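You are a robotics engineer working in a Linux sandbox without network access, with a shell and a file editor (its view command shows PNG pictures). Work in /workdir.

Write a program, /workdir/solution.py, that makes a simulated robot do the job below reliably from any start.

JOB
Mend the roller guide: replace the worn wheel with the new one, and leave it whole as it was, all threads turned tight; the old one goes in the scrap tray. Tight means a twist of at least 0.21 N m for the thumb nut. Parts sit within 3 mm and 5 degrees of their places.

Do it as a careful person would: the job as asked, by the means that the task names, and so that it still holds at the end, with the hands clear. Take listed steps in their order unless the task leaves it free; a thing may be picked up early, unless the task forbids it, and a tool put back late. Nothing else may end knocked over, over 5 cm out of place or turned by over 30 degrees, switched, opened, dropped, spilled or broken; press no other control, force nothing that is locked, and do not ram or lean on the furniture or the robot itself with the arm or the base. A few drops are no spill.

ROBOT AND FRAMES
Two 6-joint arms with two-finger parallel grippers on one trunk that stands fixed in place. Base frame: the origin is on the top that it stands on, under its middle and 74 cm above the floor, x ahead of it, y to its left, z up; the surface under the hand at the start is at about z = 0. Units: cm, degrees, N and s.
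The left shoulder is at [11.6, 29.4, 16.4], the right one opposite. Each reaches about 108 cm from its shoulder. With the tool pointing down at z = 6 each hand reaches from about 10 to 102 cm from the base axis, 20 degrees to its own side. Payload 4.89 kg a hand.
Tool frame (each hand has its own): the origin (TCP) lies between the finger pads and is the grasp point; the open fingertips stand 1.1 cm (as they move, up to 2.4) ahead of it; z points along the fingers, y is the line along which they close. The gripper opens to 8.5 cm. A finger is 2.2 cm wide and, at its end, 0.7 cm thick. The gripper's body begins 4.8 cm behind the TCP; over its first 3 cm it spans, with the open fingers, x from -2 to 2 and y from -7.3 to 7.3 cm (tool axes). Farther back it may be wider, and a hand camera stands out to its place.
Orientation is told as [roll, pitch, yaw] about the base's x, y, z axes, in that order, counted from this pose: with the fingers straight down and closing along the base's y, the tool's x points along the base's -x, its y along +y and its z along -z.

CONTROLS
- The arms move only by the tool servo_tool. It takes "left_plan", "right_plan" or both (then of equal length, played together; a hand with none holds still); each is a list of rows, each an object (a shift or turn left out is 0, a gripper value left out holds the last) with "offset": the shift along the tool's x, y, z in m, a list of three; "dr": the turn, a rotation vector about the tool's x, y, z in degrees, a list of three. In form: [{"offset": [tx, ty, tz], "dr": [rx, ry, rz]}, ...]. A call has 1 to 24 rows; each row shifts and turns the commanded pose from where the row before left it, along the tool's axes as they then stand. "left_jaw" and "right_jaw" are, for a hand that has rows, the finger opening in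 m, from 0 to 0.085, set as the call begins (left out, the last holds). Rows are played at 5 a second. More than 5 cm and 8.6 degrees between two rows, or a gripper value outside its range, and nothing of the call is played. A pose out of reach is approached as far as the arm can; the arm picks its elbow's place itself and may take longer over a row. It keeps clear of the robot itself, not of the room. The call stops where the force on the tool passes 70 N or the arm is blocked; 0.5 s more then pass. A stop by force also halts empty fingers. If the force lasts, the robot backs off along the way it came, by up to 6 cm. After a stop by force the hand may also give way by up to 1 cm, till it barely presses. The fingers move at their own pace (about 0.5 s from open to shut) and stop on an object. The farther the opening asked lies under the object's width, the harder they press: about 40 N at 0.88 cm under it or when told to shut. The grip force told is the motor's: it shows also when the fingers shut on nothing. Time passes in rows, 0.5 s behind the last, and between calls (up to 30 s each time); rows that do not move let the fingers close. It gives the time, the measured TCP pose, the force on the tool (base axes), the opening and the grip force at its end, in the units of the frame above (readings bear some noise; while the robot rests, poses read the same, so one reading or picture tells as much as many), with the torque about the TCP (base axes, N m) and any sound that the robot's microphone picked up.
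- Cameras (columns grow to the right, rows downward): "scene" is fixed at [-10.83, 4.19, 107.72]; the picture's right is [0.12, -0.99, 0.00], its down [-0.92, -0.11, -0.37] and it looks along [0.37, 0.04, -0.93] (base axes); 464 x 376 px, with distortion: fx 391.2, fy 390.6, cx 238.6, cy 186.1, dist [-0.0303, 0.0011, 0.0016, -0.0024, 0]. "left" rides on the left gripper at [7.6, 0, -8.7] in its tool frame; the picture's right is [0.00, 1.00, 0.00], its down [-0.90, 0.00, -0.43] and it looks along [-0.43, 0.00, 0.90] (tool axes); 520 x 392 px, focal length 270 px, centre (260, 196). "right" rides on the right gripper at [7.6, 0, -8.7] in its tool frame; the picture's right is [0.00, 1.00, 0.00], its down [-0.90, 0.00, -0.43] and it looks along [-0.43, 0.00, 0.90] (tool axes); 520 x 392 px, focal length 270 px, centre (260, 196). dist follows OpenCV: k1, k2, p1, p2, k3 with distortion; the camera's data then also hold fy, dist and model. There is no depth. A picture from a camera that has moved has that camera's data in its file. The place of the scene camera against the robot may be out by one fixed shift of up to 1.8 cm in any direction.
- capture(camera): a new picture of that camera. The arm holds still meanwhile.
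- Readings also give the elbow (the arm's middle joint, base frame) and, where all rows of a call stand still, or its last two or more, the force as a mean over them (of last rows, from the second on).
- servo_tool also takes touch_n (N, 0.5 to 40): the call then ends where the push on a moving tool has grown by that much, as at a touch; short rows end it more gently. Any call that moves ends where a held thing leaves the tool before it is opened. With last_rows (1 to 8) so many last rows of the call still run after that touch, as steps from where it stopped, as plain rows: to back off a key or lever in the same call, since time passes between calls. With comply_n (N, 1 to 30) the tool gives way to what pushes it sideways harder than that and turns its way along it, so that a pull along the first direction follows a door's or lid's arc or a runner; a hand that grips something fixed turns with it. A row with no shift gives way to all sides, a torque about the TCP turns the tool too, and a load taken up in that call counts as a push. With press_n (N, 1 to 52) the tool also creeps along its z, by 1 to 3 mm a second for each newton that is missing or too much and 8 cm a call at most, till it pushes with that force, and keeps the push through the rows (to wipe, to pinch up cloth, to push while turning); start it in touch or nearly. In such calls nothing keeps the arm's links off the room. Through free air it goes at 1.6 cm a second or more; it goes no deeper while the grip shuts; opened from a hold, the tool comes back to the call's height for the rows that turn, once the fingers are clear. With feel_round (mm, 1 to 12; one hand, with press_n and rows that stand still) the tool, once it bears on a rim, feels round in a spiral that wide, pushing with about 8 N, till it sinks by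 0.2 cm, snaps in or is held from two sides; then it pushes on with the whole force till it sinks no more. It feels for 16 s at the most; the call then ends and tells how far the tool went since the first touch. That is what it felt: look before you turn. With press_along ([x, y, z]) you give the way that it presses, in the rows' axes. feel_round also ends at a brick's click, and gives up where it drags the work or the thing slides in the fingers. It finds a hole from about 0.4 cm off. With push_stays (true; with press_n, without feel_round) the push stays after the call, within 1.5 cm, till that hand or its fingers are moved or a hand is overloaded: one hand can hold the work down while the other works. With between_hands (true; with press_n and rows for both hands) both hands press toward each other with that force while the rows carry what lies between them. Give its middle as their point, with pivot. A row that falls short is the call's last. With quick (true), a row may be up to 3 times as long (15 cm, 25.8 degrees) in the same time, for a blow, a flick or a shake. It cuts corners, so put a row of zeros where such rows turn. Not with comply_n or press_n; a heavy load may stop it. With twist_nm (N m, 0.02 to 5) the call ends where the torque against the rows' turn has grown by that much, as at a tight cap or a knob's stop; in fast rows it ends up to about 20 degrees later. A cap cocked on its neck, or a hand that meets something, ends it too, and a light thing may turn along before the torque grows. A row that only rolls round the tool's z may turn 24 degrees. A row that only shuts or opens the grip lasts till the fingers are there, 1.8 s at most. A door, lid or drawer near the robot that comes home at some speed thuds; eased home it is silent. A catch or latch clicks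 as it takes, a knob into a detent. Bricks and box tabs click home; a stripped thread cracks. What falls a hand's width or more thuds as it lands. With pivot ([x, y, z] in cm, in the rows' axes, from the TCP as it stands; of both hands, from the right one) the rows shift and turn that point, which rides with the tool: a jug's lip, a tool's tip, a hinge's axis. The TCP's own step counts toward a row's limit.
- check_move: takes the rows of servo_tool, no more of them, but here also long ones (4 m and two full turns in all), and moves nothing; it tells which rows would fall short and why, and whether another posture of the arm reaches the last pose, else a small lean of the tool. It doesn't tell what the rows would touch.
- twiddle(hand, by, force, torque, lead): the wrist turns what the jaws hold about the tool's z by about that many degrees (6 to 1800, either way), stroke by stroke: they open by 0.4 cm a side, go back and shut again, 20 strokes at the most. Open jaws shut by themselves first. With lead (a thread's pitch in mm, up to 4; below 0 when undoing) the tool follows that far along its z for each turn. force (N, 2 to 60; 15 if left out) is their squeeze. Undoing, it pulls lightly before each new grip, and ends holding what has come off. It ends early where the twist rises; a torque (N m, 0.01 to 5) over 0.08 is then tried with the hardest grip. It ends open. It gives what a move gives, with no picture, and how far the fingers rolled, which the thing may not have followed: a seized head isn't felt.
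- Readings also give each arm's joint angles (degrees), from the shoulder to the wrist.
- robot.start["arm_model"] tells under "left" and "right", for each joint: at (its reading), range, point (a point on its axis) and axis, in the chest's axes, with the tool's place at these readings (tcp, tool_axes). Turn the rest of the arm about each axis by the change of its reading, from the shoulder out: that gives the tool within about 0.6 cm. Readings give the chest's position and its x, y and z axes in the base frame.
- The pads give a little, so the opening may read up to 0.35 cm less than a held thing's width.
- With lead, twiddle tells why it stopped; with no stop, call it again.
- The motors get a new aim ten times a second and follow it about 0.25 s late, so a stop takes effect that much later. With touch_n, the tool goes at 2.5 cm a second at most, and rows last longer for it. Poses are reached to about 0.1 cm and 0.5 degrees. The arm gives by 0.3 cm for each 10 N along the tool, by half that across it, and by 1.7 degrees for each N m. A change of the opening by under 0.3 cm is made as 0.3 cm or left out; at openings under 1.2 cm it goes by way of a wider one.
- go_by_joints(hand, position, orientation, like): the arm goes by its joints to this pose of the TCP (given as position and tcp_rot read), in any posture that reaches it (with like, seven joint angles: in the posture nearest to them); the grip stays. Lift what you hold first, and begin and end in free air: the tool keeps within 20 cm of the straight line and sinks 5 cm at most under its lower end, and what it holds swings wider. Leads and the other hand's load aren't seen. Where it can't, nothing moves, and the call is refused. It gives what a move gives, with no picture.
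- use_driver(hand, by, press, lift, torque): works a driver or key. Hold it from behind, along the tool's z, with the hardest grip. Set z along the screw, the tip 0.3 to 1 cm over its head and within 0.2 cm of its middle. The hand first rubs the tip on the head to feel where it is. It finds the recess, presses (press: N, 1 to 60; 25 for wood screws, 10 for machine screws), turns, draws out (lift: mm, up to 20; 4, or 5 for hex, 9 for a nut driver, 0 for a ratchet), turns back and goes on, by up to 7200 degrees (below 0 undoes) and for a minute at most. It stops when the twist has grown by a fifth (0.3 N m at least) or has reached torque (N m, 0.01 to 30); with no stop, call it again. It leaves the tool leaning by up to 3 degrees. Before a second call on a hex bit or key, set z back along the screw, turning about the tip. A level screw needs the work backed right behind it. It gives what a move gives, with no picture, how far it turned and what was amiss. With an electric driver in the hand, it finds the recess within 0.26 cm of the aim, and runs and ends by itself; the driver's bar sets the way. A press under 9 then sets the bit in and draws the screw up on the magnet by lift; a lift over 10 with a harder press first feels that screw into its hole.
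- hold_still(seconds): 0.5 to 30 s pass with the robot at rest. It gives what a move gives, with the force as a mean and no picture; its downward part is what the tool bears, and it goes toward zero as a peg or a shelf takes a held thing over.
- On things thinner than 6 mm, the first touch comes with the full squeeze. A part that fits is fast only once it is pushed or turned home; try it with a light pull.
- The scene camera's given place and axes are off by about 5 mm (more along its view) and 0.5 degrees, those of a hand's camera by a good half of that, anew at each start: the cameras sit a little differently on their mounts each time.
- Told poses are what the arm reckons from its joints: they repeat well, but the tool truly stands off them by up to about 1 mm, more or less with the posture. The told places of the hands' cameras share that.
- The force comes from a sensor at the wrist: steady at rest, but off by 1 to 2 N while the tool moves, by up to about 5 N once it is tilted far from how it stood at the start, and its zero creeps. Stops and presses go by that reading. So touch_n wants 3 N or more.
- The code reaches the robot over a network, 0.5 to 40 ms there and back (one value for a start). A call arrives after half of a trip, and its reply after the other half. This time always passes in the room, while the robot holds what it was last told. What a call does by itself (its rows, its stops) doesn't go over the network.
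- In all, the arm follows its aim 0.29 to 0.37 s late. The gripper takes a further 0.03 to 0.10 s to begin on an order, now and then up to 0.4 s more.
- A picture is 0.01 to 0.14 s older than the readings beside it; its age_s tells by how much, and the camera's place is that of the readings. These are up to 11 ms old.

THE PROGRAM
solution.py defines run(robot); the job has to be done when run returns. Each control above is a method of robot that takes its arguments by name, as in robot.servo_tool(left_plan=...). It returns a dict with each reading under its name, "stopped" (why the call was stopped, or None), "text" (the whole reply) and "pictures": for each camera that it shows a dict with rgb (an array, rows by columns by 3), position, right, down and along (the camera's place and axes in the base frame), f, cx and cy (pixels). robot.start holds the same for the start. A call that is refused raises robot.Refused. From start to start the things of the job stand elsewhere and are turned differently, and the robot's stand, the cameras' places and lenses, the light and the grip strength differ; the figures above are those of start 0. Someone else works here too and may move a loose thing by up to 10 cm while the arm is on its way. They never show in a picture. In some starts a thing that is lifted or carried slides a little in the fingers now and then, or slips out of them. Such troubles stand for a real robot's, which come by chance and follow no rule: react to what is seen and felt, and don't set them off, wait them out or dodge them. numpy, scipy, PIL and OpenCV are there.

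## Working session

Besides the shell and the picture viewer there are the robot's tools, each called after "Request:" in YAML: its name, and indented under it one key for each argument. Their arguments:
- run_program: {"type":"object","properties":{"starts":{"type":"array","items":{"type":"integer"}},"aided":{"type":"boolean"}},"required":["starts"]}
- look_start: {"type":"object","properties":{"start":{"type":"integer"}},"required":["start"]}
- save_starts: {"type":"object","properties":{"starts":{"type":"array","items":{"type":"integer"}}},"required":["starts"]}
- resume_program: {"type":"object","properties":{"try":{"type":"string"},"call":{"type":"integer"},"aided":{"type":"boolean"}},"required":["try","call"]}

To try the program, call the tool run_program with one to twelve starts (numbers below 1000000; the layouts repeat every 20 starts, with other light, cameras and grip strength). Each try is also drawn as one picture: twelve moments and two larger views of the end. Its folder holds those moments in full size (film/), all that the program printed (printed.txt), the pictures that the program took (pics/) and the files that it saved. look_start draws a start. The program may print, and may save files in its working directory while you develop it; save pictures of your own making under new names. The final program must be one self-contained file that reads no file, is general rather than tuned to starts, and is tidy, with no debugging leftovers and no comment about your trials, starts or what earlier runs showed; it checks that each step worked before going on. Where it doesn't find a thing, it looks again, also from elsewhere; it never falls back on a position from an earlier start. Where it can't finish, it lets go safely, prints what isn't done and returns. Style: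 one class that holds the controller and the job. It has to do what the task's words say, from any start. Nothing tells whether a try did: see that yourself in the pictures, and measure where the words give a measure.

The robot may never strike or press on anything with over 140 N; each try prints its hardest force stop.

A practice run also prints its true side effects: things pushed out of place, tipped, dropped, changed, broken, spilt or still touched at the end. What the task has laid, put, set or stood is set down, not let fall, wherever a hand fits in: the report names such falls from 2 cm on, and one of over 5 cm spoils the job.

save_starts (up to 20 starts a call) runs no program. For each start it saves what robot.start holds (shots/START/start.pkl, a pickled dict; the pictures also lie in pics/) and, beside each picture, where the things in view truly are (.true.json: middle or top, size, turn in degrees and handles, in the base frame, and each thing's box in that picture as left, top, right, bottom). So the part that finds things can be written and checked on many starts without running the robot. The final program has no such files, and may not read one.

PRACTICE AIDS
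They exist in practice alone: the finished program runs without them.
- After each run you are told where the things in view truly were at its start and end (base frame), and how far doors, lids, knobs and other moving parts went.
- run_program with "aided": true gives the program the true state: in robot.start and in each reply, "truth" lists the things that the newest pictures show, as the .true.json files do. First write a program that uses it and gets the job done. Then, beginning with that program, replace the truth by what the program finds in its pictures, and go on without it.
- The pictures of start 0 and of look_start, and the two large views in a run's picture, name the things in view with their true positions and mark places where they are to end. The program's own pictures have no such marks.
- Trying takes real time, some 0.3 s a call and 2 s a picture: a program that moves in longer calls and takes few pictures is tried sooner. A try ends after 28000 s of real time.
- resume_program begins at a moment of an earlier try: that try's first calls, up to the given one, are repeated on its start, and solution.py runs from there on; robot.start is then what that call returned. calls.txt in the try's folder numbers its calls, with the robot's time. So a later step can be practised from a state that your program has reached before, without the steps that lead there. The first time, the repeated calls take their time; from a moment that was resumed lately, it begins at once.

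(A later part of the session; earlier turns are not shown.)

```bash
cd /workdir; sed -n 1,460p dev/core.py
```

```text
"""Mend the roller guide: swap its worn wheel for the new one and build it up again.

Lengths are in cm, angles in degrees, forces in N and torques in N m.
"""
from itertools import chain, combinations
from types import SimpleNamespace

import cv2
import numpy as np
from scipy.spatial.transform import Rotation

# Each kind of thing: size, colour, height of the TCP over its underside in a grasp, opening for it.
KINDS = {
    'guide': ((31.0, 6.4, 11.8), 'assembly', None, None),
    'tray': ((14.0, 11.0, 3.5), 'red', None, None),
    'bar': ((30.0, 2.8, 1.2), 'pale', 2.6, 5.0),
    'nut': ((3.1, 3.1, 2.4), 'blue', 3.1, 4.6),
    'wheel': ((5.2, 5.2, 2.2), 'orange', 2.87, 7.0),
    'worn wheel': ((5.2, 5.2, 2.2), 'brown', 2.87, 6.8),
    'spacer': ((2.2, 2.2, 1.8), 'black', 2.92, 4.0),
}
LOOK_ALIKES = {'nut': ('nut',), 'bar': ('guide',), 'wheel': ('wheel', 'worn wheel'), 'worn wheel': ('wheel',),
               'spacer': ('worn wheel', 'spacer')}
PINS, STUDS = (-7.4, 0.0, 7.4), (-13.2, 13.2)      # along the guide, from its middle
PIN_TOP, STUD_TOP, TRAY_FLOOR = 9.0, 10.2, 0.4
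LOWER_SEAT, SPACER_SEAT, UPPER_SEAT, BAR_SEAT, NUT_SEAT = 1.9, 4.1, 5.9, 8.2, 9.4
PITCH = 0.125                                      # of the studs' thread
STROKE = 330.0                                     # one roll of the wrist
TIGHT = 0.32                                       # twist for the nuts; the job asks for 0.21
HOVER = 16.5                                       # a TCP this high carries a part over the guide
LEAN_BACK, LEAN_ON = -22.0, 55.0                   # how far a hand at the table may pitch
AHEAD = 42.0                                       # no swing of an arm goes farther ahead than this
TALL = 27.0                                        # height assumed for what stands about unnamed
REACH, EASY_REACH = (26.5, 91.0), (28.5, 81.0)     # of a hand pointing down, from its arm's base
LOOKOUTS = ((33, 5, 0), (28, 5, 180), (30, -22, -90), (24, 24, 90), (42, -15, 90), (40, 18, 0))
MAP_CORNER, MAP_CELL, MAP_SHAPE = np.array([-20.0, -65.0]), 0.5, (200, 260)
UP = np.array([0.0, 0.0, 1.0])
DOWN = np.diag([-1.0, 1.0, -1.0])                  # the tool's axes at zero roll, pitch and yaw
STILL = {'offset': [0.0, 0.0, 0.0], 'dr': [0.0, 0.0, 0.0]}


class GuideMender:
    """The controller and the job. The right hand does the fitting; the left helps with reach."""

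    Mishap = type('Mishap', (Exception,), {'__doc__': 'A step went wrong and can be tried again.'})

    def __init__(self, robot):
        self.robot = robot
        self.state = robot.start
        self.hand = 'right'
        self.held = None
        self.empty = 0.0                                           # an opening under this means a slip
        self.knocks = 0
        self.mount = {'left': np.zeros(6), 'right': np.zeros(6)}   # each camera's shift and turn
        self.bare = np.zeros(MAP_SHAPE, bool)                      # where bare table has been seen
        self.tall = None                                           # distance to tall things
        self.guide = self.thing('guide', 'roller guide')
        self.tray = self.thing('tray', 'scrap tray')
        self.bar = self.thing('bar', 'tie bar', (0.0, BAR_SEAT))
        self.nuts = [self.thing('nut', f'thumb nut {i + 1}', (along, NUT_SEAT))
                     for i, along in enumerate(STUDS)]
        self.new = self.thing('wheel', 'new wheel')
        self.rollers = [self.thing(kind, name, (along, height)) for along in PINS for kind, name, height in (
            ('wheel', 'upper wheel', UPPER_SEAT), ('spacer', 'spacer', SPACER_SEAT),
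            ('wheel', 'lower wheel', LOWER_SEAT))]
        self.things = [self.guide, self.tray, self.bar, self.new] + self.nuts + self.rollers

    # ------------------------------------------------------------------ the job

    def run(self):
        todo = ['find the things, take the guide apart, swap the wheel and build it up again']
        try:
            worn, above = self.prepare()
            stack = self.nuts + [self.bar] + above
            steps = [(f'take off the {part.name}', self.set_aside, part) for part in stack]
            steps += [('put the worn wheel in the tray', self.scrap, worn)]
            steps += [(f'fit the {part.name}', self.fit, part) for part in [self.new] + stack[::-1]]
            todo = [text for text, _, _ in steps] + ['check the guide']
            for text, action, part in steps:
                self.persist(action, part)
                print(f'Done: {todo.pop(0)}.')
            self.final_check()
            print('The guide is mended.')
        except (RuntimeError, ValueError, self.Mishap, self.robot.Refused) as error:
            print(f'Stopped: {error}. Not done: {"; ".join(todo)}.')
        self.withdraw()

    def prepare(self):
        """Find everything and plan the parking; gives the worn wheel and the parts over it."""
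        for self.hand in ('left', 'right'):
            self.go([*self.tool()[0][:2], 42.0], self.yaw())
        self.hand = 'left'
        self.use('right')
        self.survey()
        along, height = self.new.seat = self.worn_seat(self.calibrate())
        worn = self.thing('worn wheel', 'worn wheel', self.new.seat)
        above = [part for part in self.rollers if part.seat[0] == along and part.seat[1] > height]
        self.things = [thing for thing in self.things if thing is self.new or thing.seat != worn.seat] + [worn]
        self.map_tall_things()
        for part in [self.bar] + above + self.nuts:
            if not self.choose_spot(part):
                raise RuntimeError(f'there is no free place for the {part.name}')
        return worn, above

    def persist(self, action, part):
        """Do a step; after a mishap get back to a safe state and try it again."""
        for _ in range(7):
            try:
                return action(part)
            except self.Mishap as mishap:
                print(f'With the {part.name}: {mishap}.')
            try:
                self.back_off()
            except self.Mishap as mishap:
                print(f'While backing off: {mishap}.')
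        raise RuntimeError(f'too many mishaps with the {part.name}')

    def set_aside(self, part):
        self.recover(part)
        if part.mounted:
            self.fetch(part, 'right')
            self.park()

    def scrap(self, worn):
        self.find(self.tray)
        self.fetch(worn, self.hand_for(self.tray.point))
        self.put_in_tray()
        self.rise(9.5)
        self.tray.lost = not self.sight([self.look()], self.tray)
        self.find(self.tray)
        if self.outside(self.tray, worn.point) > -2.0:
            worn.lost = True
            raise self.Mishap('it does not lie in the tray')

    def fit(self, part):
        self.recover(part)
        self.locate_guide()
        self.fetch(part, 'right')
        if part.kind == 'nut':
            self.screw_on()
        else:
            self.slide_on()
        if not self.sits_right(part, self.locate_guide()):
            raise self.Mishap('it does not sit in its place')

    def final_check(self):
        view = self.locate_guide(aside=5.0)
        for part in [self.bar] + self.nuts:
            if not self.sits_right(part, view):
                raise RuntimeError(f'the {part.name} does not sit in its place')
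        if self.tread_shades(view).min() < 0.6:
            raise RuntimeError('the guide does not show six good wheels')

    def back_off(self):
        """Get the hand clear and empty; what it holds is set down."""
        if self.held and self.held.mounted:
            self.release()
        if self.held is None:
            self.set_jaw(min(self.width() + 1.0, 8.5))
        self.rise()
        self.lean(0.0)
        if self.held:
            self.park()

    def withdraw(self):
        """End with the hand empty and high; a part that finds no place is set down where the hand is."""
        for step in (self.back_off, self.let_go):
            try:
                step()
            except (RuntimeError, ValueError, self.Mishap, self.robot.Refused) as error:
                print(f'While withdrawing: {error}.')

    def let_go(self):
        if self.held:
            self.lower(self.held.hold - 0.5, touch=4)
            self.release()
        self.rise(32.0)

    # ------------------------------------------------------------------ taking and putting

    def fetch(self, part, hand):
        """Get a part into that hand, off the guide or off the table, if need be by the other hand."""
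        self.recover(part)
        if part.mounted:
            self.locate_guide()
            self.use(hand)
            part.point, part.axes = self.on_guide(*part.seat), self.guide.axes
            return self.unscrew(part) if part.kind == 'nut' else self.slide_off(part)
        if self.pick_up(part, hand):
            return
        if self.pick_up(part, 'left' if hand == 'right' else 'right'):
            self.park()
            if self.pick_up(part, hand):
                return
        raise RuntimeError(f'the {part.name} is out of reach')

    def pick_up(self, part, hand):
        """Take a part from the table after a close look; False if this hand cannot get at it."""
        for _ in range(4):
            yaw = self.grasp_yaw(part, hand, part.point)
            if yaw is None:
                return False
            aim = part.point + part.hold * UP
            self.go(aim + 7.0 * UP, yaw, part.opening)
            if not self.sight([self.look()], part):
                part.lost = True
                raise self.Mishap('it is no longer where it was')
            if np.linalg.norm(part.point + part.hold * UP - aim) < 2.0:
                break
        if part.kind == 'bar':
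            yaw = self.nearest(self.yaw_of(part.axes), 180, yaw)
        part.tried.append((aim, yaw))
        self.close_in(part, part.point, yaw, 3.0)
        part.seen, part.tried = self.see_in_hand(), []
        self.rise(part.hold + 5.0)
        return True

    def slide_off(self, part):
        seat = part.point
        yaw = self.nearest(self.yaw_of(self.guide.axes), 180, self.heading(seat))
        self.go([*seat[:2], HOVER], yaw, part.opening)
        self.close_in(part, seat, yaw, max(3.0, 13.0 - seat[2] - part.hold))
        part.mounted = False
        if self.shift([(self.entry(part) + 0.8 - seat[2]) * UP], 0.5, touch_n=18):
            raise self.Mishap('it jams on the guide')
        self.rise()

    def close_in(self, part, point, yaw, above):
        """Come down on a part with care, grip it and note how it lies in the hand."""
        aim = point + part.hold * UP
        self.settle(aim + above * UP, self.turned(yaw) @ DOWN)
        zero = self.force()
        if self.lower(aim[2], touch=8):
            part.mounted, part.lost = False, True
            raise self.Mishap('the fingers met something')
        self.grip(part)
        if part.mounted:
            self.ease(zero)
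        tcp, axes = self.tool()
        offset = axes.T @ (point - tcp) * [1.0, 0.0, 1.0]
        lie = self.nearest(yaw, 180, self.yaw_of(part.axes)) - yaw if part.kind == 'bar' else 0.0
        part.grasp, part.seen = (offset, DOWN @ self.turned(lie)), None

    def grip(self, part, squeeze=0.7):
        """Shut the fingers on a part and check its width; a fallen part may lie any way round."""
        opening = (part.size.min() if part.lost else part.size[1]) - squeeze
        self.held, self.empty = None, opening + 0.25
        self.set_jaw(opening)
        if self.width() < self.empty or not (part.lost or abs(self.width() - part.size[1] + 0.05) < 0.3):
            part.mounted, part.lost = False, True
            raise self.Mishap('the fingers did not get it')
        self.held = part

    def release(self):
        part, self.held = self.held, None
        self.set_jaw(part.opening)
        if self.width() < part.opening - 0.4:
            self.set_jaw(part.opening)

    def park(self, lean=0.0):
        """Set the held part down on a free spot, with the hand pitched by that much if there is room."""
        part = self.held
        for _ in range(10):
            if not self.choose_spot(part, lean):
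                lean = max(lean - 20.0, 0.0)
                continue
            point, yaw = part.spot
            yaw = self.nearest(yaw, 360, self.heading(point))
            if self.can_reach(point + part.hold * UP, yaw, lean):
                self.go(point + (part.hold + 4.0) * UP, yaw)
                self.lean(lean)
                standing = self.set_down(0.0)
                self.lean(0.0)
                if standing:
                    return
            self.bare &= self.outside(part, self.map_cells(), at=(point, self.turned(yaw))) > 1.0
        raise RuntimeError(f'there is no free place for the {part.name}')

    def put_in_tray(self):
        worn = self.held
        for _ in range(3):
            aim = self.tray.point + TRAY_FLOOR * UP
            yaw = self.grasp_yaw(worn, self.hand, aim)
            if yaw is None:
                raise RuntimeError('the tray is out of reach')
            self.go(aim + 9.0 * UP, yaw)
            if not self.sight([self.look()], self.tray):
                self.tray.lost = True
                raise self.Mishap('the tray is no longer where it was')
            if np.linalg.norm((self.tray.point - aim)[:2]) < 1.5:
                break
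        if not self.set_down(TRAY_FLOOR):
            raise self.Mishap('it did not reach the floor of the tray')

    def set_down(self, floor):
        """Lower the held part until it stands and let go; False if something is in the way."""
        part = self.held
        height = floor + part.hold
        if (not self.lower(floor + 1.2, touch=4, gently=[height, height - 1.2])
                or self.tool()[0][2] > height + (1.6 if part.lost else 1.0)):
            self.rise(height + 5.0)
            return False
        point, axes = self.held_pose()
        part.point, part.axes = np.array([*point[:2], floor]), self.turned(self.yaw_of(axes))
        self.release()
        self.rise(height + 5.0)
        return True

    # ------------------------------------------------------------------ lost parts

    def recover(self, part):
        """Find a part that has fallen or been moved, and get it to stand free on the table."""
        if not part.lost:
            return
        self.locate_guide()
        for attempt in range(8):
            lie = self.search(part)
            if lie is None or self.over_pin(part, lie.middle, 0.8):
                part.mounted, part.lost = True, False          # it has to be felt for on its pin
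                return
            part.point = lie.middle * [1, 1, 0]
            if lie.tilt == 0 and self.sight(lie.views, part) and (attempt > 2 or self.has_room(part)):
                return
            part.lost = True
            if part.kind == 'bar' or not self.set_upright(part, lie):
                self.drag_clear(part, lie)
        raise RuntimeError(f'the {part.name} cannot be stood upright')

    def over_pin(self, part, point, within):
        return part.seat is not None and np.linalg.norm((point - self.on_guide(*part.seat))[:2]) < within

    def search(self, part):
        """Examine whatever might be the part, nearest to its last place first."""
        tried = []
        for view in chain(self.views_of(part.point, TALL + 2.5), self.lookouts()):
            for blob in sorted(self.blobs(view, part), key=lambda blob: np.linalg.norm(blob.point - part.point)):
                if (self.on_map(self.tall, blob.point) > -1.0 and 0.0 < blob.point[0] < AHEAD + 15.0
                        and all(np.linalg.norm(blob.point - other) > 2.0 for other in tried)):
                    tried.append(blob.point)
                    lie = self.examine(part, blob.point)
                    if lie:
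                        return lie
        return None

    def examine(self, part, point):
        """Look from all sides: the middle of a part there, its tilt and the way that its top points."""
        self.use(self.hand_for(point))
        shots = []
        for view in self.views_of(point, HOVER + 1.0):
            blobs = [blob for blob in self.blobs(view, part) if np.linalg.norm(blob.point - point) < 4.5]
            if blobs:
                shots.append((view, min(blobs, key=lambda blob: np.linalg.norm(blob.point - point))))
        if len(shots) < 2:
            return None
        if part.kind == 'bar':
            whole = min((blob for _, blob in shots), key=lambda blob: abs(blob.length - part.size[0]))
            return SimpleNamespace(views=[view for view, _ in shots], middle=whole.point + UP, tilt=0, way=whole.yaw)
        middle, misses = self.crossing(shots)
        if len(shots) > 3 and misses.max() > 0.3 * part.size[0]:
            shots = min(map(list, combinations(shots, 3)), key=lambda three: self.crossing(three)[1].max())
            middle, misses = self.crossing(shots)
        views = [view for view, _ in shots]
        tilts = (0, 53, 90) if part.kind != 'spacer' else (0,) if self.shows_bore(views, middle + 0.75 * UP) else (90,)
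        tilt, way, misfit = self.resting_pose(part, middle, shots, tilts)
        if part.kind == 'nut' and self.shows_metal(views, middle + 1.3 * UP):
            tilt = 180
        elif part.kind == 'nut' and tilt == 90 and self.shows_metal(views, middle + self.turned(way)[:, 0] * 1.3):
            way += 180
        posts = [self.on_guide(along, middle[2]) for along in PINS + STUDS if along != part.seat[0]]
        plausible = (misfit + 0.22 * misses.max() / part.size[0] < 0.2 and -1.0 < middle[2] < 13.0
                     and (part.kind != 'spacer' or np.linalg.norm(posts - middle, axis=1).min() > 1.5))
        return SimpleNamespace(views=views, middle=middle, tilt=tilt, way=way) if plausible else None

    @staticmethod
    def crossing(shots):
        """The point where the lines of sight to some patches cross, and by how much each misses it."""
        across = np.array([np.eye(3) - np.outer(blob.ray, blob.ray) for _, blob in shots])
        eyes = np.array([view.eye for view, _ in shots])
        middle = np.linalg.solve(across.sum(axis=0), np.einsum('nij,nj->i', across, eyes))
        return middle, np.linalg.norm(np.einsum('nij,nj->ni', across, middle - eyes), axis=1)

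    def resting_pose(self, part, middle, shots, tilts):
        """Of the ways in which a round part can rest, the one whose outlines are as wide as those seen."""
        poses = [(tilt, way) for tilt in tilts for way in (range(0, 360, 10) if tilt else [0])]
        frames = Rotation.from_euler('yz', poses, degrees=True).as_matrix()
        half = {'nut': 0.55, 'spacer': 0.9}.get(part.kind, 0.85)
        drums = middle + self.drum(part.size[0] / 2, -half, half) @ frames.transpose(0, 2, 1)
        gauges = self.circle(1.0, 0.0, 24)[0][:12, :2].T
        excess = np.hstack([np.ptp(blob.outline @ gauges, axis=0) / np.ptp(self.project(view, drums) @ gauges, axis=1)
                            for view, blob in shots]) - 1
        misfit = np.abs(excess - np.clip(np.median(excess, axis=1, keepdims=True), -0.15, 0.1)).mean(axis=1)
        return (*poses[misfit.argmin()], misfit.min())

    def shows_metal(self, views, point):
        """Is a nut's bare boss at that point, rather than its blue knob or the table?"""
        return np.mean([self.sample(1 - view.colours['table'] - view.colours['blue'],
                                    self.project(view, point[None, None])) for view in views]) > 0.5

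    def shows_bore(self, views, point):
        """Is there a dark hole at that point, as in the top of a spacer that stands?"""
        rings = point + np.array([self.circle(radius, 0.0, 24)[0] for radius in (0.25, 0.8)])
        shades = [self.sample(view.rgb, self.project(view, rings)).mean(axis=2) for view in views]
        return np.median([np.median(hole) / (np.median(face) + 1.0) for hole, face in shades]) < 0.7

    def has_room(self, part):
        """Can the fingers get at a part where it stands?"""
        yaws = self.yaw_of(part.axes) + np.arange(0, 360, 180 if part.kind == 'bar' else 15)
        hands = self.placed(self.body(None, part.opening), [part.point + part.hold * UP] * len(yaws), yaws)
        return self.gaps(hands, part)[0].max() > 0.2 and self.gaps(part.point[None], part)[0] > part.size[1] / 2

    def grasps(self, part, lie):
        """The untried ways to take a fallen part, the best first: those across its rim can right it."""
        grasps = []
        for turn in range(0, 360, 15 if lie.tilt in (0, 180) else 45):
            yaw = self.within_roll(lie.way + 180 + turn, lie.middle)
            rights = turn == 0 or lie.tilt == 180 or (turn == 180 and lie.tilt == 90 and part.kind != 'nut')
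            lean = min(lie.tilt, LEAN_ON) * rights
            for back in (0.0, LEAN_BACK) if lie.tilt == 180 else (0.0,):
                axes = self.turned(yaw) @ self.rotation([0.0, back, 0.0])
                aim = lie.middle + axes[:, 2] * max(1.5, (2.5 - back / 100 - lie.middle[2]) / axes[2, 2])
                near, tall = self.gaps(aim + self.body(None, part.opening) @ axes.T, part)
                tried = any(np.linalg.norm(aim - at) < 1.5 and abs(yaw - angle) < 40 for at, angle in part.tried)
                askew = lie.tilt % 180 > 0 and turn % 90 > 0
                merit = 2 * min(near, tall + 1.0, 0.6) + (lean - back) / 60 - 0.5 * askew
                if near > -0.8 and not tried:
                    grasps.append((merit - abs(yaw - self.heading(aim)) / 2000, aim, yaw, back, lean))
        return [grasp[1:] for grasp in sorted(grasps, key=lambda grasp: -grasp[0])]

    def set_upright(self, part, lie):
        """Pick up a fallen part, turn it toward upright and park it; False if the hand cannot get at it."""
        grasp = next((grasp for grasp in self.grasps(part, lie) if self.can_reach(*grasp[:3])), None)
        if grasp is None:
            return False
        aim, yaw, back, lean = grasp
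        part.tried.append((aim, yaw))
        self.go([*aim[:2], HOVER], yaw, part.opening)
        self.lean(back)
        if self.lower(aim[2], touch=6):
            self.shift([0.2 * UP], 0.2)
        self.grip(part)
        part.grasp, part.tried = (self.tool()[1].T @ (lie.middle - self.tool()[0]), DOWN), []
        if self.shift([5.0 * UP], 0.5, touch_n=18):
            self.release()
            raise self.Mishap('it is caught on something')
        self.lean(0.0)
        self.park(lean)
        return True

    def way_out(self, part, lie):
        """Where a part can be drawn to leave room for a grasp, and the yaw of the hand that draws it."""
        def room(opening, height, yaw):
            hands = goals[..., None, :] + self.body(None, opening) @ self.turned(yaw).T + height * UP
            near, tall = self.gaps(hands, part)
            return np.minimum(near, tall + 3.0)

        ways = self.yaw_of(self.guide.axes) + np.arange(0, 360, 15)
        yaws, lengths = ways[::6], np.arange(0.0, 4.5 + part.size[0] / 2)[:, None]
        goals = part.point + lengths[..., None] * self.turned(ways)[..., 0]
        feet = goals[..., None, :] + self.footprint(part) @ self.turned(lie.way).T
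        free = np.minimum.reduce([*self.gaps(feet, part), self.outside(self.tray, feet).min(axis=-1)])
```

```bash
cd /workdir; sed -n 460,900p dev/core.py
```

```text
        free = np.minimum.reduce([*self.gaps(feet, part), self.outside(self.tray, feet).min(axis=-1)])
        scrape = np.maximum(min(free[0, 0], 0.5) - np.minimum.accumulate(free), 0.0)
        grasp = np.maximum(*(room(part.opening, part.hold, lie.way + turn) for turn in (0, 180)))
        passage = np.minimum.accumulate([room(1.5, 4.0, yaw) for yaw in yaws], axis=1)
        camera_leads = -np.cos(np.radians(yaws[:, None, None] - ways))
        merit = (np.minimum(free, 4.0) + 2 * np.minimum(grasp, 1.5) + 3 * (np.minimum(passage, 0.5) - scrape)
                 + 0.3 * camera_leads - lengths / 10 - 20 * ((lengths < 2.0) | ~self.in_reach(self.hand, goals)))
        yaw, length, way = np.unravel_index(merit.argmax(), merit.shape)
        return goals[length, way], yaws[yaw]

    def drag_clear(self, part, lie):
        """Press on a part with the shut fingers and draw it into the open."""
        goal, yaw = self.way_out(part, lie)
        self.go([*part.point[:2], HOVER], self.within_roll(yaw, part.point), 1.5)
        if not self.lower(2.9, touch=5):
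            raise self.Mishap('the fingers did not get it')
        press = 10 if part.kind == 'bar' else 4
        self.play([STILL] * 3, press_n=press)
        self.shift([goal - part.point], 0.3, press_n=press)
        part.point = goal
        self.rise()

    # ------------------------------------------------------------------ fitting

    def entry(self, part):
        """The height at which a part's underside meets its pin or stud."""
        return STUD_TOP if part.kind in ('nut', 'bar') else PIN_TOP

    def present(self, yaw):
        """Bring the held part upright just over its pin, provided that it still lies as it was gripped."""
        part = self.held
        aim = self.on_guide(part.seat[0], self.entry(part))
        self.go([*aim[:2], HOVER], yaw)
        seen = self.see_in_hand()
        if seen and part.seen and abs((seen[0] - part.seen[0]) @ [0.82, 0.0, 0.57]) > 0.15:
            raise self.Mishap('it has slid in the fingers')
        offset, lie = part.grasp
        axes = self.turned(self.nearest(yaw, 180, self.yaw_of(self.held_pose()[1]))) @ lie.T
        self.settle(aim + 0.7 * UP - axes @ offset, axes)

    def slide_on(self):
        part = self.held
        seat = self.on_guide(*part.seat)
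        yaw = self.yaw_of(self.guide.axes)
        if part.kind == 'bar':
            yaw = self.nearest(yaw + self.yaw() - self.yaw_of(self.held_pose()[1]), 360, self.heading(seat))
        self.present(yaw)
        zero = self.force()
        home = self.tool()[0][2] - self.held_pose()[0][2] + seat[2]
        marks = [home, home + self.entry(part) - seat[2]] + [home + PIN_TOP - BAR_SEAT] * (part.kind == 'bar')
        for _ in range(4):
            if not self.lower(home - 0.6, touch=6, gently=marks):
                raise self.Mishap('it found no seat')
            if self.tool()[0][2] < home + 0.3:
                break
            if not self.ease(zero):
                self.play([STILL] * 3, press_n=6, feel_round=4)
                self.ease(zero)
        if self.tool()[0][2] > home + (0.6 if part.kind == 'bar' else 1.0):
            raise self.Mishap('it does not go on')
        part.mounted = True
        self.release()
        self.rise()

    def unscrew(self, nut):
        seat = self.on_guide(*nut.seat)
        yaw = self.heading(seat) - STROKE / 2
        self.go([*seat[:2], HOVER], yaw, nut.opening)
        self.close_in(nut, seat, yaw, 3.0)
        for stroke in range(14):
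            if stroke:
                self.regrip(nut, STROKE, -0.25)
            slow = 0.0 if stroke else 30.0
            self.play(self.roll(-slow, 5.0, PITCH) + self.roll(slow - STROKE, 23.8, PITCH))
            if not self.holds_fast():
                nut.mounted = False
                return self.rise()
        raise RuntimeError(f'the {nut.name} does not come off')

    def screw_on(self):
        nut = self.held
        self.present(self.heading(self.on_guide(*nut.seat)) + STROKE / 2)
        self.start_thread(nut)
        stud = self.on_guide(nut.seat[0], self.held_pose()[0][2] - 0.25 + nut.hold)
        self.release()
        self.settle(stud, self.turned(self.yaw()) @ DOWN)
        turned = STROKE
        for _ in range(14):
            self.regrip(nut, self.yaw() - self.heading(stud) - STROKE / 2)
            start = self.yaw()
            seated = self.play(self.roll(STROKE, 23.8 if turned < 1500 else 14.0, PITCH), twist_nm=0.15)
            turned += start - self.yaw()
            if seated and self.tighten(nut):
                self.release()
                return self.rise()
        raise self.Mishap('it does not come tight')

    def start_thread(self, nut):
        """Set the nut on its stud and turn it about its own axis until the thread holds it."""
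        zero = self.force()
        contact = self.tool()[0][2] - 0.7
        if not self.lower(contact - 0.7, touch=4, gently=[contact]):
            raise self.Mishap('it did not meet its stud')
        self.ease(zero)
        offset, lie = nut.grasp
        count = int(np.ceil(STROKE / 8.0))
        turn = -STROKE / count * lie[:, 2]
        row = self.row(offset - self.rotation(turn) @ offset, turn)
        self.play([row] * count, press_n=4)
        if not self.holds_fast():
            raise self.Mishap('the thread did not take')
        nut.mounted = True

    def tighten(self, nut):
        """Turn on in small steps with a hard grip until two of them in a row meet the full twist."""
        self.regrip(nut, self.yaw() - self.heading(self.tool()[0]) - 60.0, squeeze=1.0)
        zero, twists = self.twist(), [0.0]
        for _ in range(30):
            self.play(self.roll(2.5, 2.5, PITCH) + [STILL])
            twists.append(self.twist() - max(zero, 0.0))
            if min(twists[-2:]) > TIGHT:
                return True
        return False

    def regrip(self, nut, by, rise=0.0, squeeze=0.7):
        """Let go of a nut on its stud, roll the wrist by that much and take hold again."""
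        self.held = None
        self.set_jaw(nut.opening - 0.3)
        self.play([self.row(-rise * UP)] + self.roll(by, 23.8))
        self.grip(nut, squeeze)

    def holds_fast(self):
        """Pull lightly on the held nut, and stay so: does its thread hold it back?"""
        self.play([STILL] * 2)
        before = self.force()[2]
        self.play([self.row(-0.25 * UP)] + [STILL] * 3)
        return self.force()[2] < before - 2.5

    def ease(self, zero):
        """Give way to a sideways load on the hand; tells whether there was one."""
        self.play([STILL] * 2)
        load = (self.force() - zero) * [1.0, 1.0, 0.0]
        if np.linalg.norm(load) < 2.0:
            return False
        self.shift([np.clip(0.015 * load, -0.25, 0.25)], 0.2)
        return True

    # ------------------------------------------------------------------ room to work

    def map_tall_things(self):
        """Whatever hides the table and is none of the known things counts as tall."""
        cells = self.map_cells()
        blocked = ~self.bare & (self.outside(self.guide, cells, (4.5, 1.5)) > 0)
        for thing in (self.tray, self.new):
            blocked &= self.outside(thing, cells) > 1.3 * thing.size[2]
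        blocked = cv2.morphologyEx(blocked.astype(np.uint8), cv2.MORPH_OPEN, np.ones((5, 5), np.uint8))
        for middle, radius in ((np.zeros(2), 7.0), (self.arm('left')[0], 10.0), (self.arm('right')[0], 10.0)):
            blocked |= np.linalg.norm(cells[..., :2] - middle, axis=2) < radius
        self.tall = MAP_CELL * (cv2.distanceTransform(1 - blocked, cv2.DIST_L2, 5)
                                - cv2.distanceTransform(blocked, cv2.DIST_L2, 5))

    def map_cells(self):
        flat = MAP_CORNER + MAP_CELL * np.moveaxis(np.indices(MAP_SHAPE), 0, -1)
        return np.dstack([flat, np.zeros(MAP_SHAPE)])

    def on_map(self, layer, points):
        index = np.clip(np.rint((points[..., :2] - MAP_CORNER) / MAP_CELL), 0, np.array(MAP_SHAPE) - 1)
        return layer[index[..., 0].astype(int), index[..., 1].astype(int)]

    def outside(self, thing, points, wider=(0.0, 0.0), at=None):
        """How far points lie outside a thing's footprint (negative: inside)."""
        point, axes = at or (thing.point, thing.axes)
        local = (points[..., :2] - point[:2]) @ axes[:2, :2]
        if thing.size[0] == thing.size[1]:
            return np.linalg.norm(local, axis=-1) - thing.size[0] / 2
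        over = np.abs(local) - thing.size[:2] / 2 - wider
        return np.linalg.norm(np.maximum(over, 0), axis=-1) + np.minimum(over.max(axis=-1), 0)

    def body(self, part, opening):
        """Points on the gripper, its camera, the wrist and a part in it, about the TCP at zero yaw."""
        half = opening / 2
        finger = ((half, -2.4), (half + 0.8, -2.4), (half + 1.6, 0.0), (min(half + 3.2, 7.3), 2.4), (7.3, 4.8),
                  (3.5, 4.8))
        points = [(x, side * y, z) for x in (-1.4, 1.4) for side in (-1, 1) for y, z in finger]
        points += [(x, y, 7.0) for x in (-10.0, -7.0, -4.0, 4.0) for y in (-2.0, 2.0)]
        points += [(4.5, y, z) for y in (-4.5, 4.5) for z in (13.0, 18.0, 24.0, 30.0)]
        if part:
            points += list(self.footprint(part) - (part.hold + 0.5) * UP)
        return np.array(points)

    def footprint(self, part, wider=0.0):
        length, width = part.size[:2] / 2 + wider
        if part.kind != 'bar':
            return np.vstack([self.circle(length, 0.0, 12)[0], np.zeros(3)])
        return np.array([(x, y, 0.0) for x in np.linspace(-length, length, 15) for y in (-width, 0.0, width)])

    def placed(self, shape, points, yaws):
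        """A shape's points for each of the poses."""
        return np.asarray(points)[:, None] + shape @ self.turned(yaws).transpose(0, 2, 1)

    def gaps(self, points, part=None, spots=False):
        """The room that each set of points leaves to the known things, and to the tall ones."""
        near = np.full(points.shape[:-1], 20.0)
        for thing in self.things:
            if thing is part or thing is self.held:
                continue
            places = [(thing.point, thing.axes)] if not (thing.mounted or thing.point is None) else []
            if spots and thing.spot:
                places.append((thing.spot[0], self.turned(thing.spot[1])))
            for place in places:
                aside = self.outside(thing, points, at=place)
                if thing is self.tray and not spots:
                    aside = np.abs(aside + 0.15) - 0.15        # the hand may go down between its walls
                near = np.minimum(near, np.maximum(aside, points[..., 2] - place[0][2] - thing.size[2]))
        tall = points[..., 2] - TALL
        if self.tall is not None:
            tall = np.maximum(tall, self.on_map(self.tall, points))
        return near.min(axis=-1), tall.min(axis=-1)

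    def wrist_room(self, hand, points, lean=0.0):
        """The room that tall things leave to an arm's wrist when its hand is down at these points."""
        side = np.sign(self.arm(hand)[1])
        wrist = np.array([(x, side * y, 0.0) for x in np.linspace(-15.0, 0.5 * lean - 6.0, 5)
                          for y in (-17.0, -8.0, 4.0)])
        wrist = self.placed(wrist, points, self.heading(points, hand))
        return np.where(wrist[..., 0] > 20.0, self.on_map(self.tall, wrist), 20.0).min(axis=-1)

    def grasp_yaw(self, part, hand, point):
        """The best yaw for that hand to hold a part at that point, or None; takes the hand into use."""
        if not self.in_reach(hand, point):
            return None
        self.use(hand)
        middle, lie = self.heading(point), self.yaw_of(part.axes)
        yaws = self.nearest(lie + np.arange(0, 360, 180 if part.kind == 'bar' else 15), 360, middle)
        yaws = np.clip(yaws, middle - 170, middle + 170)
        aim = point + part.hold * UP
        near, tall = self.gaps(self.placed(self.body(None, part.opening), [aim] * len(yaws), yaws), part)
        merit = (2 * np.minimum(near, 1.5) + np.minimum(tall, 3.0) - np.abs(yaws - middle) / 400
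                 + 0.6 * np.isclose(self.nearest(yaws, 360, lie), lie))
        for at, failed in part.tried:
            merit -= 3.0 * (np.linalg.norm(at - aim) < 1.5) * (np.abs(self.nearest(yaws, 180, failed) - failed) < 25)
        return next((yaw for yaw in yaws[np.argsort(-merit)][:12] if self.can_reach(aim, yaw)), None)

    def choose_spot(self, part, lean=0.0):
        """Reserve a bare place with room for the hand, near the guide and best in reach of both; False if none."""
        cells = self.map_cells()[::3, ::3].reshape(-1, 3)
        cells = cells[self.on_map(self.bare, cells) & (cells[:, 0] > 11.0) & (cells[:, 0] < AHEAD + 5.0)]
        wrists = cells + 0.4 * lean * self.turned(self.heading(cells))[:, :, 0]
        cells = cells[self.in_reach(self.hand, cells, EASY_REACH)
                      & self.in_reach(self.hand if lean else 'right', wrists, EASY_REACH)]
        across = self.yaw_of(self.guide.axes)
        cost = np.abs((cells - self.on_guide(*part.seat)) @ self.guide.axes) @ [0.08, 0.05, 0.0]
        room = np.minimum(self.wrist_room('right', cells), self.wrist_room(self.hand, cells, lean))
        cost += (1.5 if lean else 0.25) * np.maximum(-room, 0.0)
        cost += (1.0 if part.lost else 20.0) * ~self.in_reach('left', cells, EASY_REACH)
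        body = self.body(None, part.opening) @ self.rotation([0.0, lean, 0.0]).T + part.hold * UP
        any_way = np.vstack([body, body @ self.turned(90.0)]) if part.lost and not lean else body
        turns = across + np.arange(-90, 91, 15 if part.kind == 'bar' else 45)
        best = (-np.inf, None)
        for yaws in [self.heading(cells)] if lean else np.outer(turns, np.ones(len(cells))):
            foot, rooms = self.placed(self.footprint(part, 0.8), cells, yaws), []
            for hand, spots in ((body, False), (any_way, True)):
                near, tall = self.gaps(foot, part, spots)
                rooms.append(np.minimum.reduce([near - 1.2, tall,
                                                *self.gaps(self.placed(hand, cells, yaws), part, spots)]))
            merit = np.minimum(rooms[1], 8.0 if part.lost else 2.5) - 5.0 * (rooms[1] < 0.3) - cost
            merit -= np.abs(yaws - across) / 300
            merit[~self.on_map(self.bare, foot).all(axis=1) | (rooms[0] < 0.3)] = -np.inf
            if merit.max(initial=-np.inf) > best[0]:
                best = (merit.max(), (cells[merit.argmax()], yaws[merit.argmax()]))
        part.spot = best[1]
        return part.spot is not None

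    def hand_for(self, point):
        right_does = self.in_reach('right', point, np.mean([REACH, EASY_REACH], axis=0))
        return 'right' if right_does or not self.in_reach('left', point) else 'left'

    # ------------------------------------------------------------------ finding things

    def survey(self):
        """Look over the table until the guide, the tray and the new wheel have been seen."""
        wanted, views = [self.guide, self.tray, self.new], []
        for view in self.lookouts():
            views.append(view)
            if len(views) > 2:
                wanted = [thing for thing in wanted if not self.sight(views, thing)]
            if not wanted:
                return
        raise RuntimeError(f'the {wanted[0].name} is nowhere to be seen')

    def lookouts(self):
        for x, y, yaw in LOOKOUTS:
            point = np.array([x, y if self.hand == 'right' else -y, 40.0])
            yaw = self.nearest(yaw if self.hand == 'right' else -yaw, 360, self.heading(point))
            self.go(point, yaw, 8.5)
            yield self.look()

    def views_of(self, point, height):
        """Slanting views of a point from four sides, from higher up where something tall is near."""
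        for turn in (45, 135, -45, -135):
            for aside in (6.0, 0.0, 12.0):
                yaw = self.heading(point) + turn
                at = point * [1, 1, 0] + self.turned(yaw) @ [-aside, 0.0, height]
                if self.gaps(self.placed(self.body(None, 8.5), [at], [yaw]))[1][0] < 1.0:
                    at[2] = TALL + 3.5
                yaw = self.within_roll(yaw, at)
                if self.in_reach(self.hand, at) and self.can_reach(at, yaw, above=0.0):
                    self.go(at, yaw, 8.5)
                    yield self.look()
                    break

    def find(self, thing):
        """Look for the guide or the tray, if lost, from over its last place and then all over the table."""
        views = chain(self.views_of(thing.point, TALL + 2.5), self.lookouts())
        if thing.lost and not any(self.sight([view], thing) for view in views):
            raise RuntimeError(f'the {thing.name} is nowhere to be seen')

    def calibrate(self):
        """Fit the camera's seat on the hand to views of the whole guide; gives a slanting view."""
        across, views = self.yaw_of(self.guide.axes), []
        for along, aside, z, turn in ((0.0, 0.0, 21.0, 90), (0.0, 0.0, 21.0, 0), (STUDS[1], 0.0, 17.5, 0),
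                                      (0.0, 5.0, 21.0, -90), (0.0, 0.0, 21.0, -180), (STUDS[0], 0.0, 17.5, -180)):
            point = self.on_guide(along, z, aside)
            self.go(point, self.within_roll(across + turn, point), 8.5)
            views.append(self.look())
        found = self.match(views, self.guide, [1, 1, 0, 0, 0, 2], mount=[0.4] * 3 + [0.5] * 3, reach=10)
        if found.score < 0.25:
            raise RuntimeError('the guide does not look as it should')
        self.guide.point, self.guide.axes, self.mount[self.hand] = found.point, found.axes, found.mount
        views[3].eye, views[3].axes = self.camera(views[3], found.mount)
        return views[3]

    def locate_guide(self, aside=0.0):
        """Measure the guide afresh from its side, searching for it if it has been moved."""
        self.use('right')
        for _ in range(3):
            self.find(self.guide)
            turn = 90 if self.yaw() > self.yaw_of(self.guide.axes) and not aside else -90
            point = self.on_guide(0.0, 21.0, aside)
            self.go(point, self.within_roll(self.yaw_of(self.guide.axes) + turn, point))
            view, before = self.look(), self.guide.point
            self.guide.lost = not self.sight([view], self.guide)
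            if not self.guide.lost and np.linalg.norm(self.guide.point - before) < 1.0:
                return view
        raise RuntimeError('the guide cannot be measured')

    def tread_shades(self, view):
        """How orange each wheel's tread is against the others, by pin and level."""
        shades = np.zeros((3, 2))
        for i, along in enumerate(PINS):
            for j, z in enumerate((LOWER_SEAT, UPPER_SEAT)):
                rim, normals = self.circle(2.6, 1.1, 36)
                rim = rim + self.on_guide(along, z)
                facing = normals @ (self.guide.axes[:, 1] * np.sign((view.eye - rim[0]) @ self.guide.axes[:, 1]))
                rgb = self.sample(view.rgb, self.project(view, rim[facing > 0.85])[None])[0]
                shades[i, j] = np.median(rgb[:, 0] - rgb[:, 2])
        return shades / np.median(shades, axis=0)

    def worn_seat(self, view):
        shades = self.tread_shades(view)
        if (shades < 0.6).sum() != 1:
            raise RuntimeError('no single worn wheel is to be seen')
        pin, level = np.unravel_index(shades.argmin(), shades.shape)
        return PINS[pin], (LOWER_SEAT, UPPER_SEAT)[level]

    def sits_right(self, part, view):
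        """Is the part on the guide, level and at its height? The spacer is judged by touch alone."""
        if part.kind == 'spacer':
            return True
        part.point, part.axes = self.on_guide(*part.seat), self.guide.axes
        found = self.match([view], part, [0.15, 0.15, 0.5, 0, 2 * (part.kind == 'bar'), 0.5 * (part.kind == 'bar')])
        return (found.score > 0.25 and np.linalg.norm(found.point - part.point) < 0.3
                and found.axes[2, 2] > np.cos(np.radians(1.2)))

    def sight(self, views, thing):
        """Look for a thing standing on the table; notes its pose if it is in one of the pictures."""
        long = thing.size[0] > thing.size[1]
        known = 90.0 if thing.axes is None else self.yaw_of(thing.axes)
        seeds = [(view, blob.point, blob.yaw) for view in views for blob in self.blobs(view, thing)]
        if thing.point is not None:
            seeds += [(view, thing.point * [1, 1, 0], known) for view in views]
        if thing is self.tray:
            seeds += [(view, point, yaw + 90) for view, point, yaw in seeds]
        best, best_merit = None, -np.inf
        for view, point, yaw in seeds:
            axes = self.turned(self.nearest(yaw, 180, known) if long else known)
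            found = self.match([view], thing, [2, 2, 0, 0, 0, 5 * long], at=(point, axes), around='table', reach=12)
            if thing is self.guide:
                rims = np.vstack([self.circle(2.2, UPPER_SEAT + 2.2)[0] + [along, 0, 0] for along in PINS])
                pixels = self.project(view, found.point + rims @ found.axes.T)[None]
                orange = self.sample(view.colours['orange'], pixels).mean()
                found.score = (found.score + max(orange - 0.5, 0.0)) * (orange > 0.1)
            merit = found.score - (0 if long or thing.point is None else np.linalg.norm(found.point - thing.point) / 20)
            if found.score > thing.enough and merit > best_merit:
                best, best_merit = found, merit
        if best:
            thing.point, thing.axes, thing.lost = best.point, best.axes, False
        return best is not None

    def blobs(self, view, thing):
        """The patches that have a thing's colour and about its size, and belong to nothing else known."""
        mask = (view.colours[thing.colour] > 0.5).astype(np.uint8)
        for other in self.things:
            alike = other.kind in LOOK_ALIKES.get(thing.kind, ())
            if (thing.kind, other.kind) == ('spacer', 'wheel'):
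                alike = other.mounted                          # only the shade within a stack looks black
            if alike and not (other is thing or other.lost or self.guide.lost):
                cv2.fillConvexPoly(mask, self.silhouette(view, other), 0)
        height = 0.6 * thing.size[2]
        if thing.kind == 'bar':                                # what stands about may be as pale
            mask &= self.on_map(self.tall, self.at_height(view, np.indices(mask.T.shape).T, height)) > 0.0
        for step, width in ((cv2.MORPH_OPEN, 3), (cv2.MORPH_CLOSE, 5)):
            mask = cv2.morphologyEx(mask, step, np.ones((width, width), np.uint8))
        least = 0.7 * thing.size[:2] * [1.0, 0.45 if thing.hold else 1.0]
        blobs = []
        for contour in cv2.findContours(mask, cv2.RETR_LIST, cv2.CHAIN_APPROX_NONE)[0]:
            if len(contour) < 16 or cv2.contourArea(contour, True) > 0:
                continue
            middle, sides, yaw = cv2.minAreaRect(np.float32(self.at_height(view, contour[:, 0], height)[:, :2]))
            size, ray = np.sort(sides)[::-1], np.array([*middle, height]) - view.eye
            if np.all(size > least) and np.all(size < thing.size[:2] + 1.0 + thing.size[2]):
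                blobs.append(SimpleNamespace(point=np.array([*middle, 0.0]), yaw=yaw + 90 * (sides[1] > sides[0]),
                                             length=size[0], ray=ray / np.linalg.norm(ray), outline=contour[:, 0]))
        return blobs

    def silhouette(self, view, thing):
        """The part of a picture that a known thing may cover."""
        point, axes = (self.on_guide(*thing.seat), self.guide.axes) if thing.mounted else (thing.point, thing.axes)
        if thing is self.guide:
            shape = np.vstack([self.rectangle(31.6, 7.0, z)[0] for z in (0.0, 1.6)]
                              + [self.rectangle(30.6, 3.4, NUT_SEAT + 1.0)[0]])
        else:
            shape = self.drum(thing.size[0] / 2 + 0.3, 0.0, thing.size[2] + 0.2)
        return cv2.convexHull(np.int32(np.clip(self.project(view, point + shape @ axes.T), -3000, 3000)))

    def see_in_hand(self):
        """How the held part seems to lie in the tool's axes, or None if the picture does not tell."""
        part = self.held
        found = self.match([self.look()], part, [0.2, 0.03, 0.5, 0, 3, 0], at=self.held_pose(), reach=12)
        tcp, tool = self.tool()
        return (tool.T @ (found.point - tcp), tool.T @ found.axes) if found.score > 0.3 else None
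```

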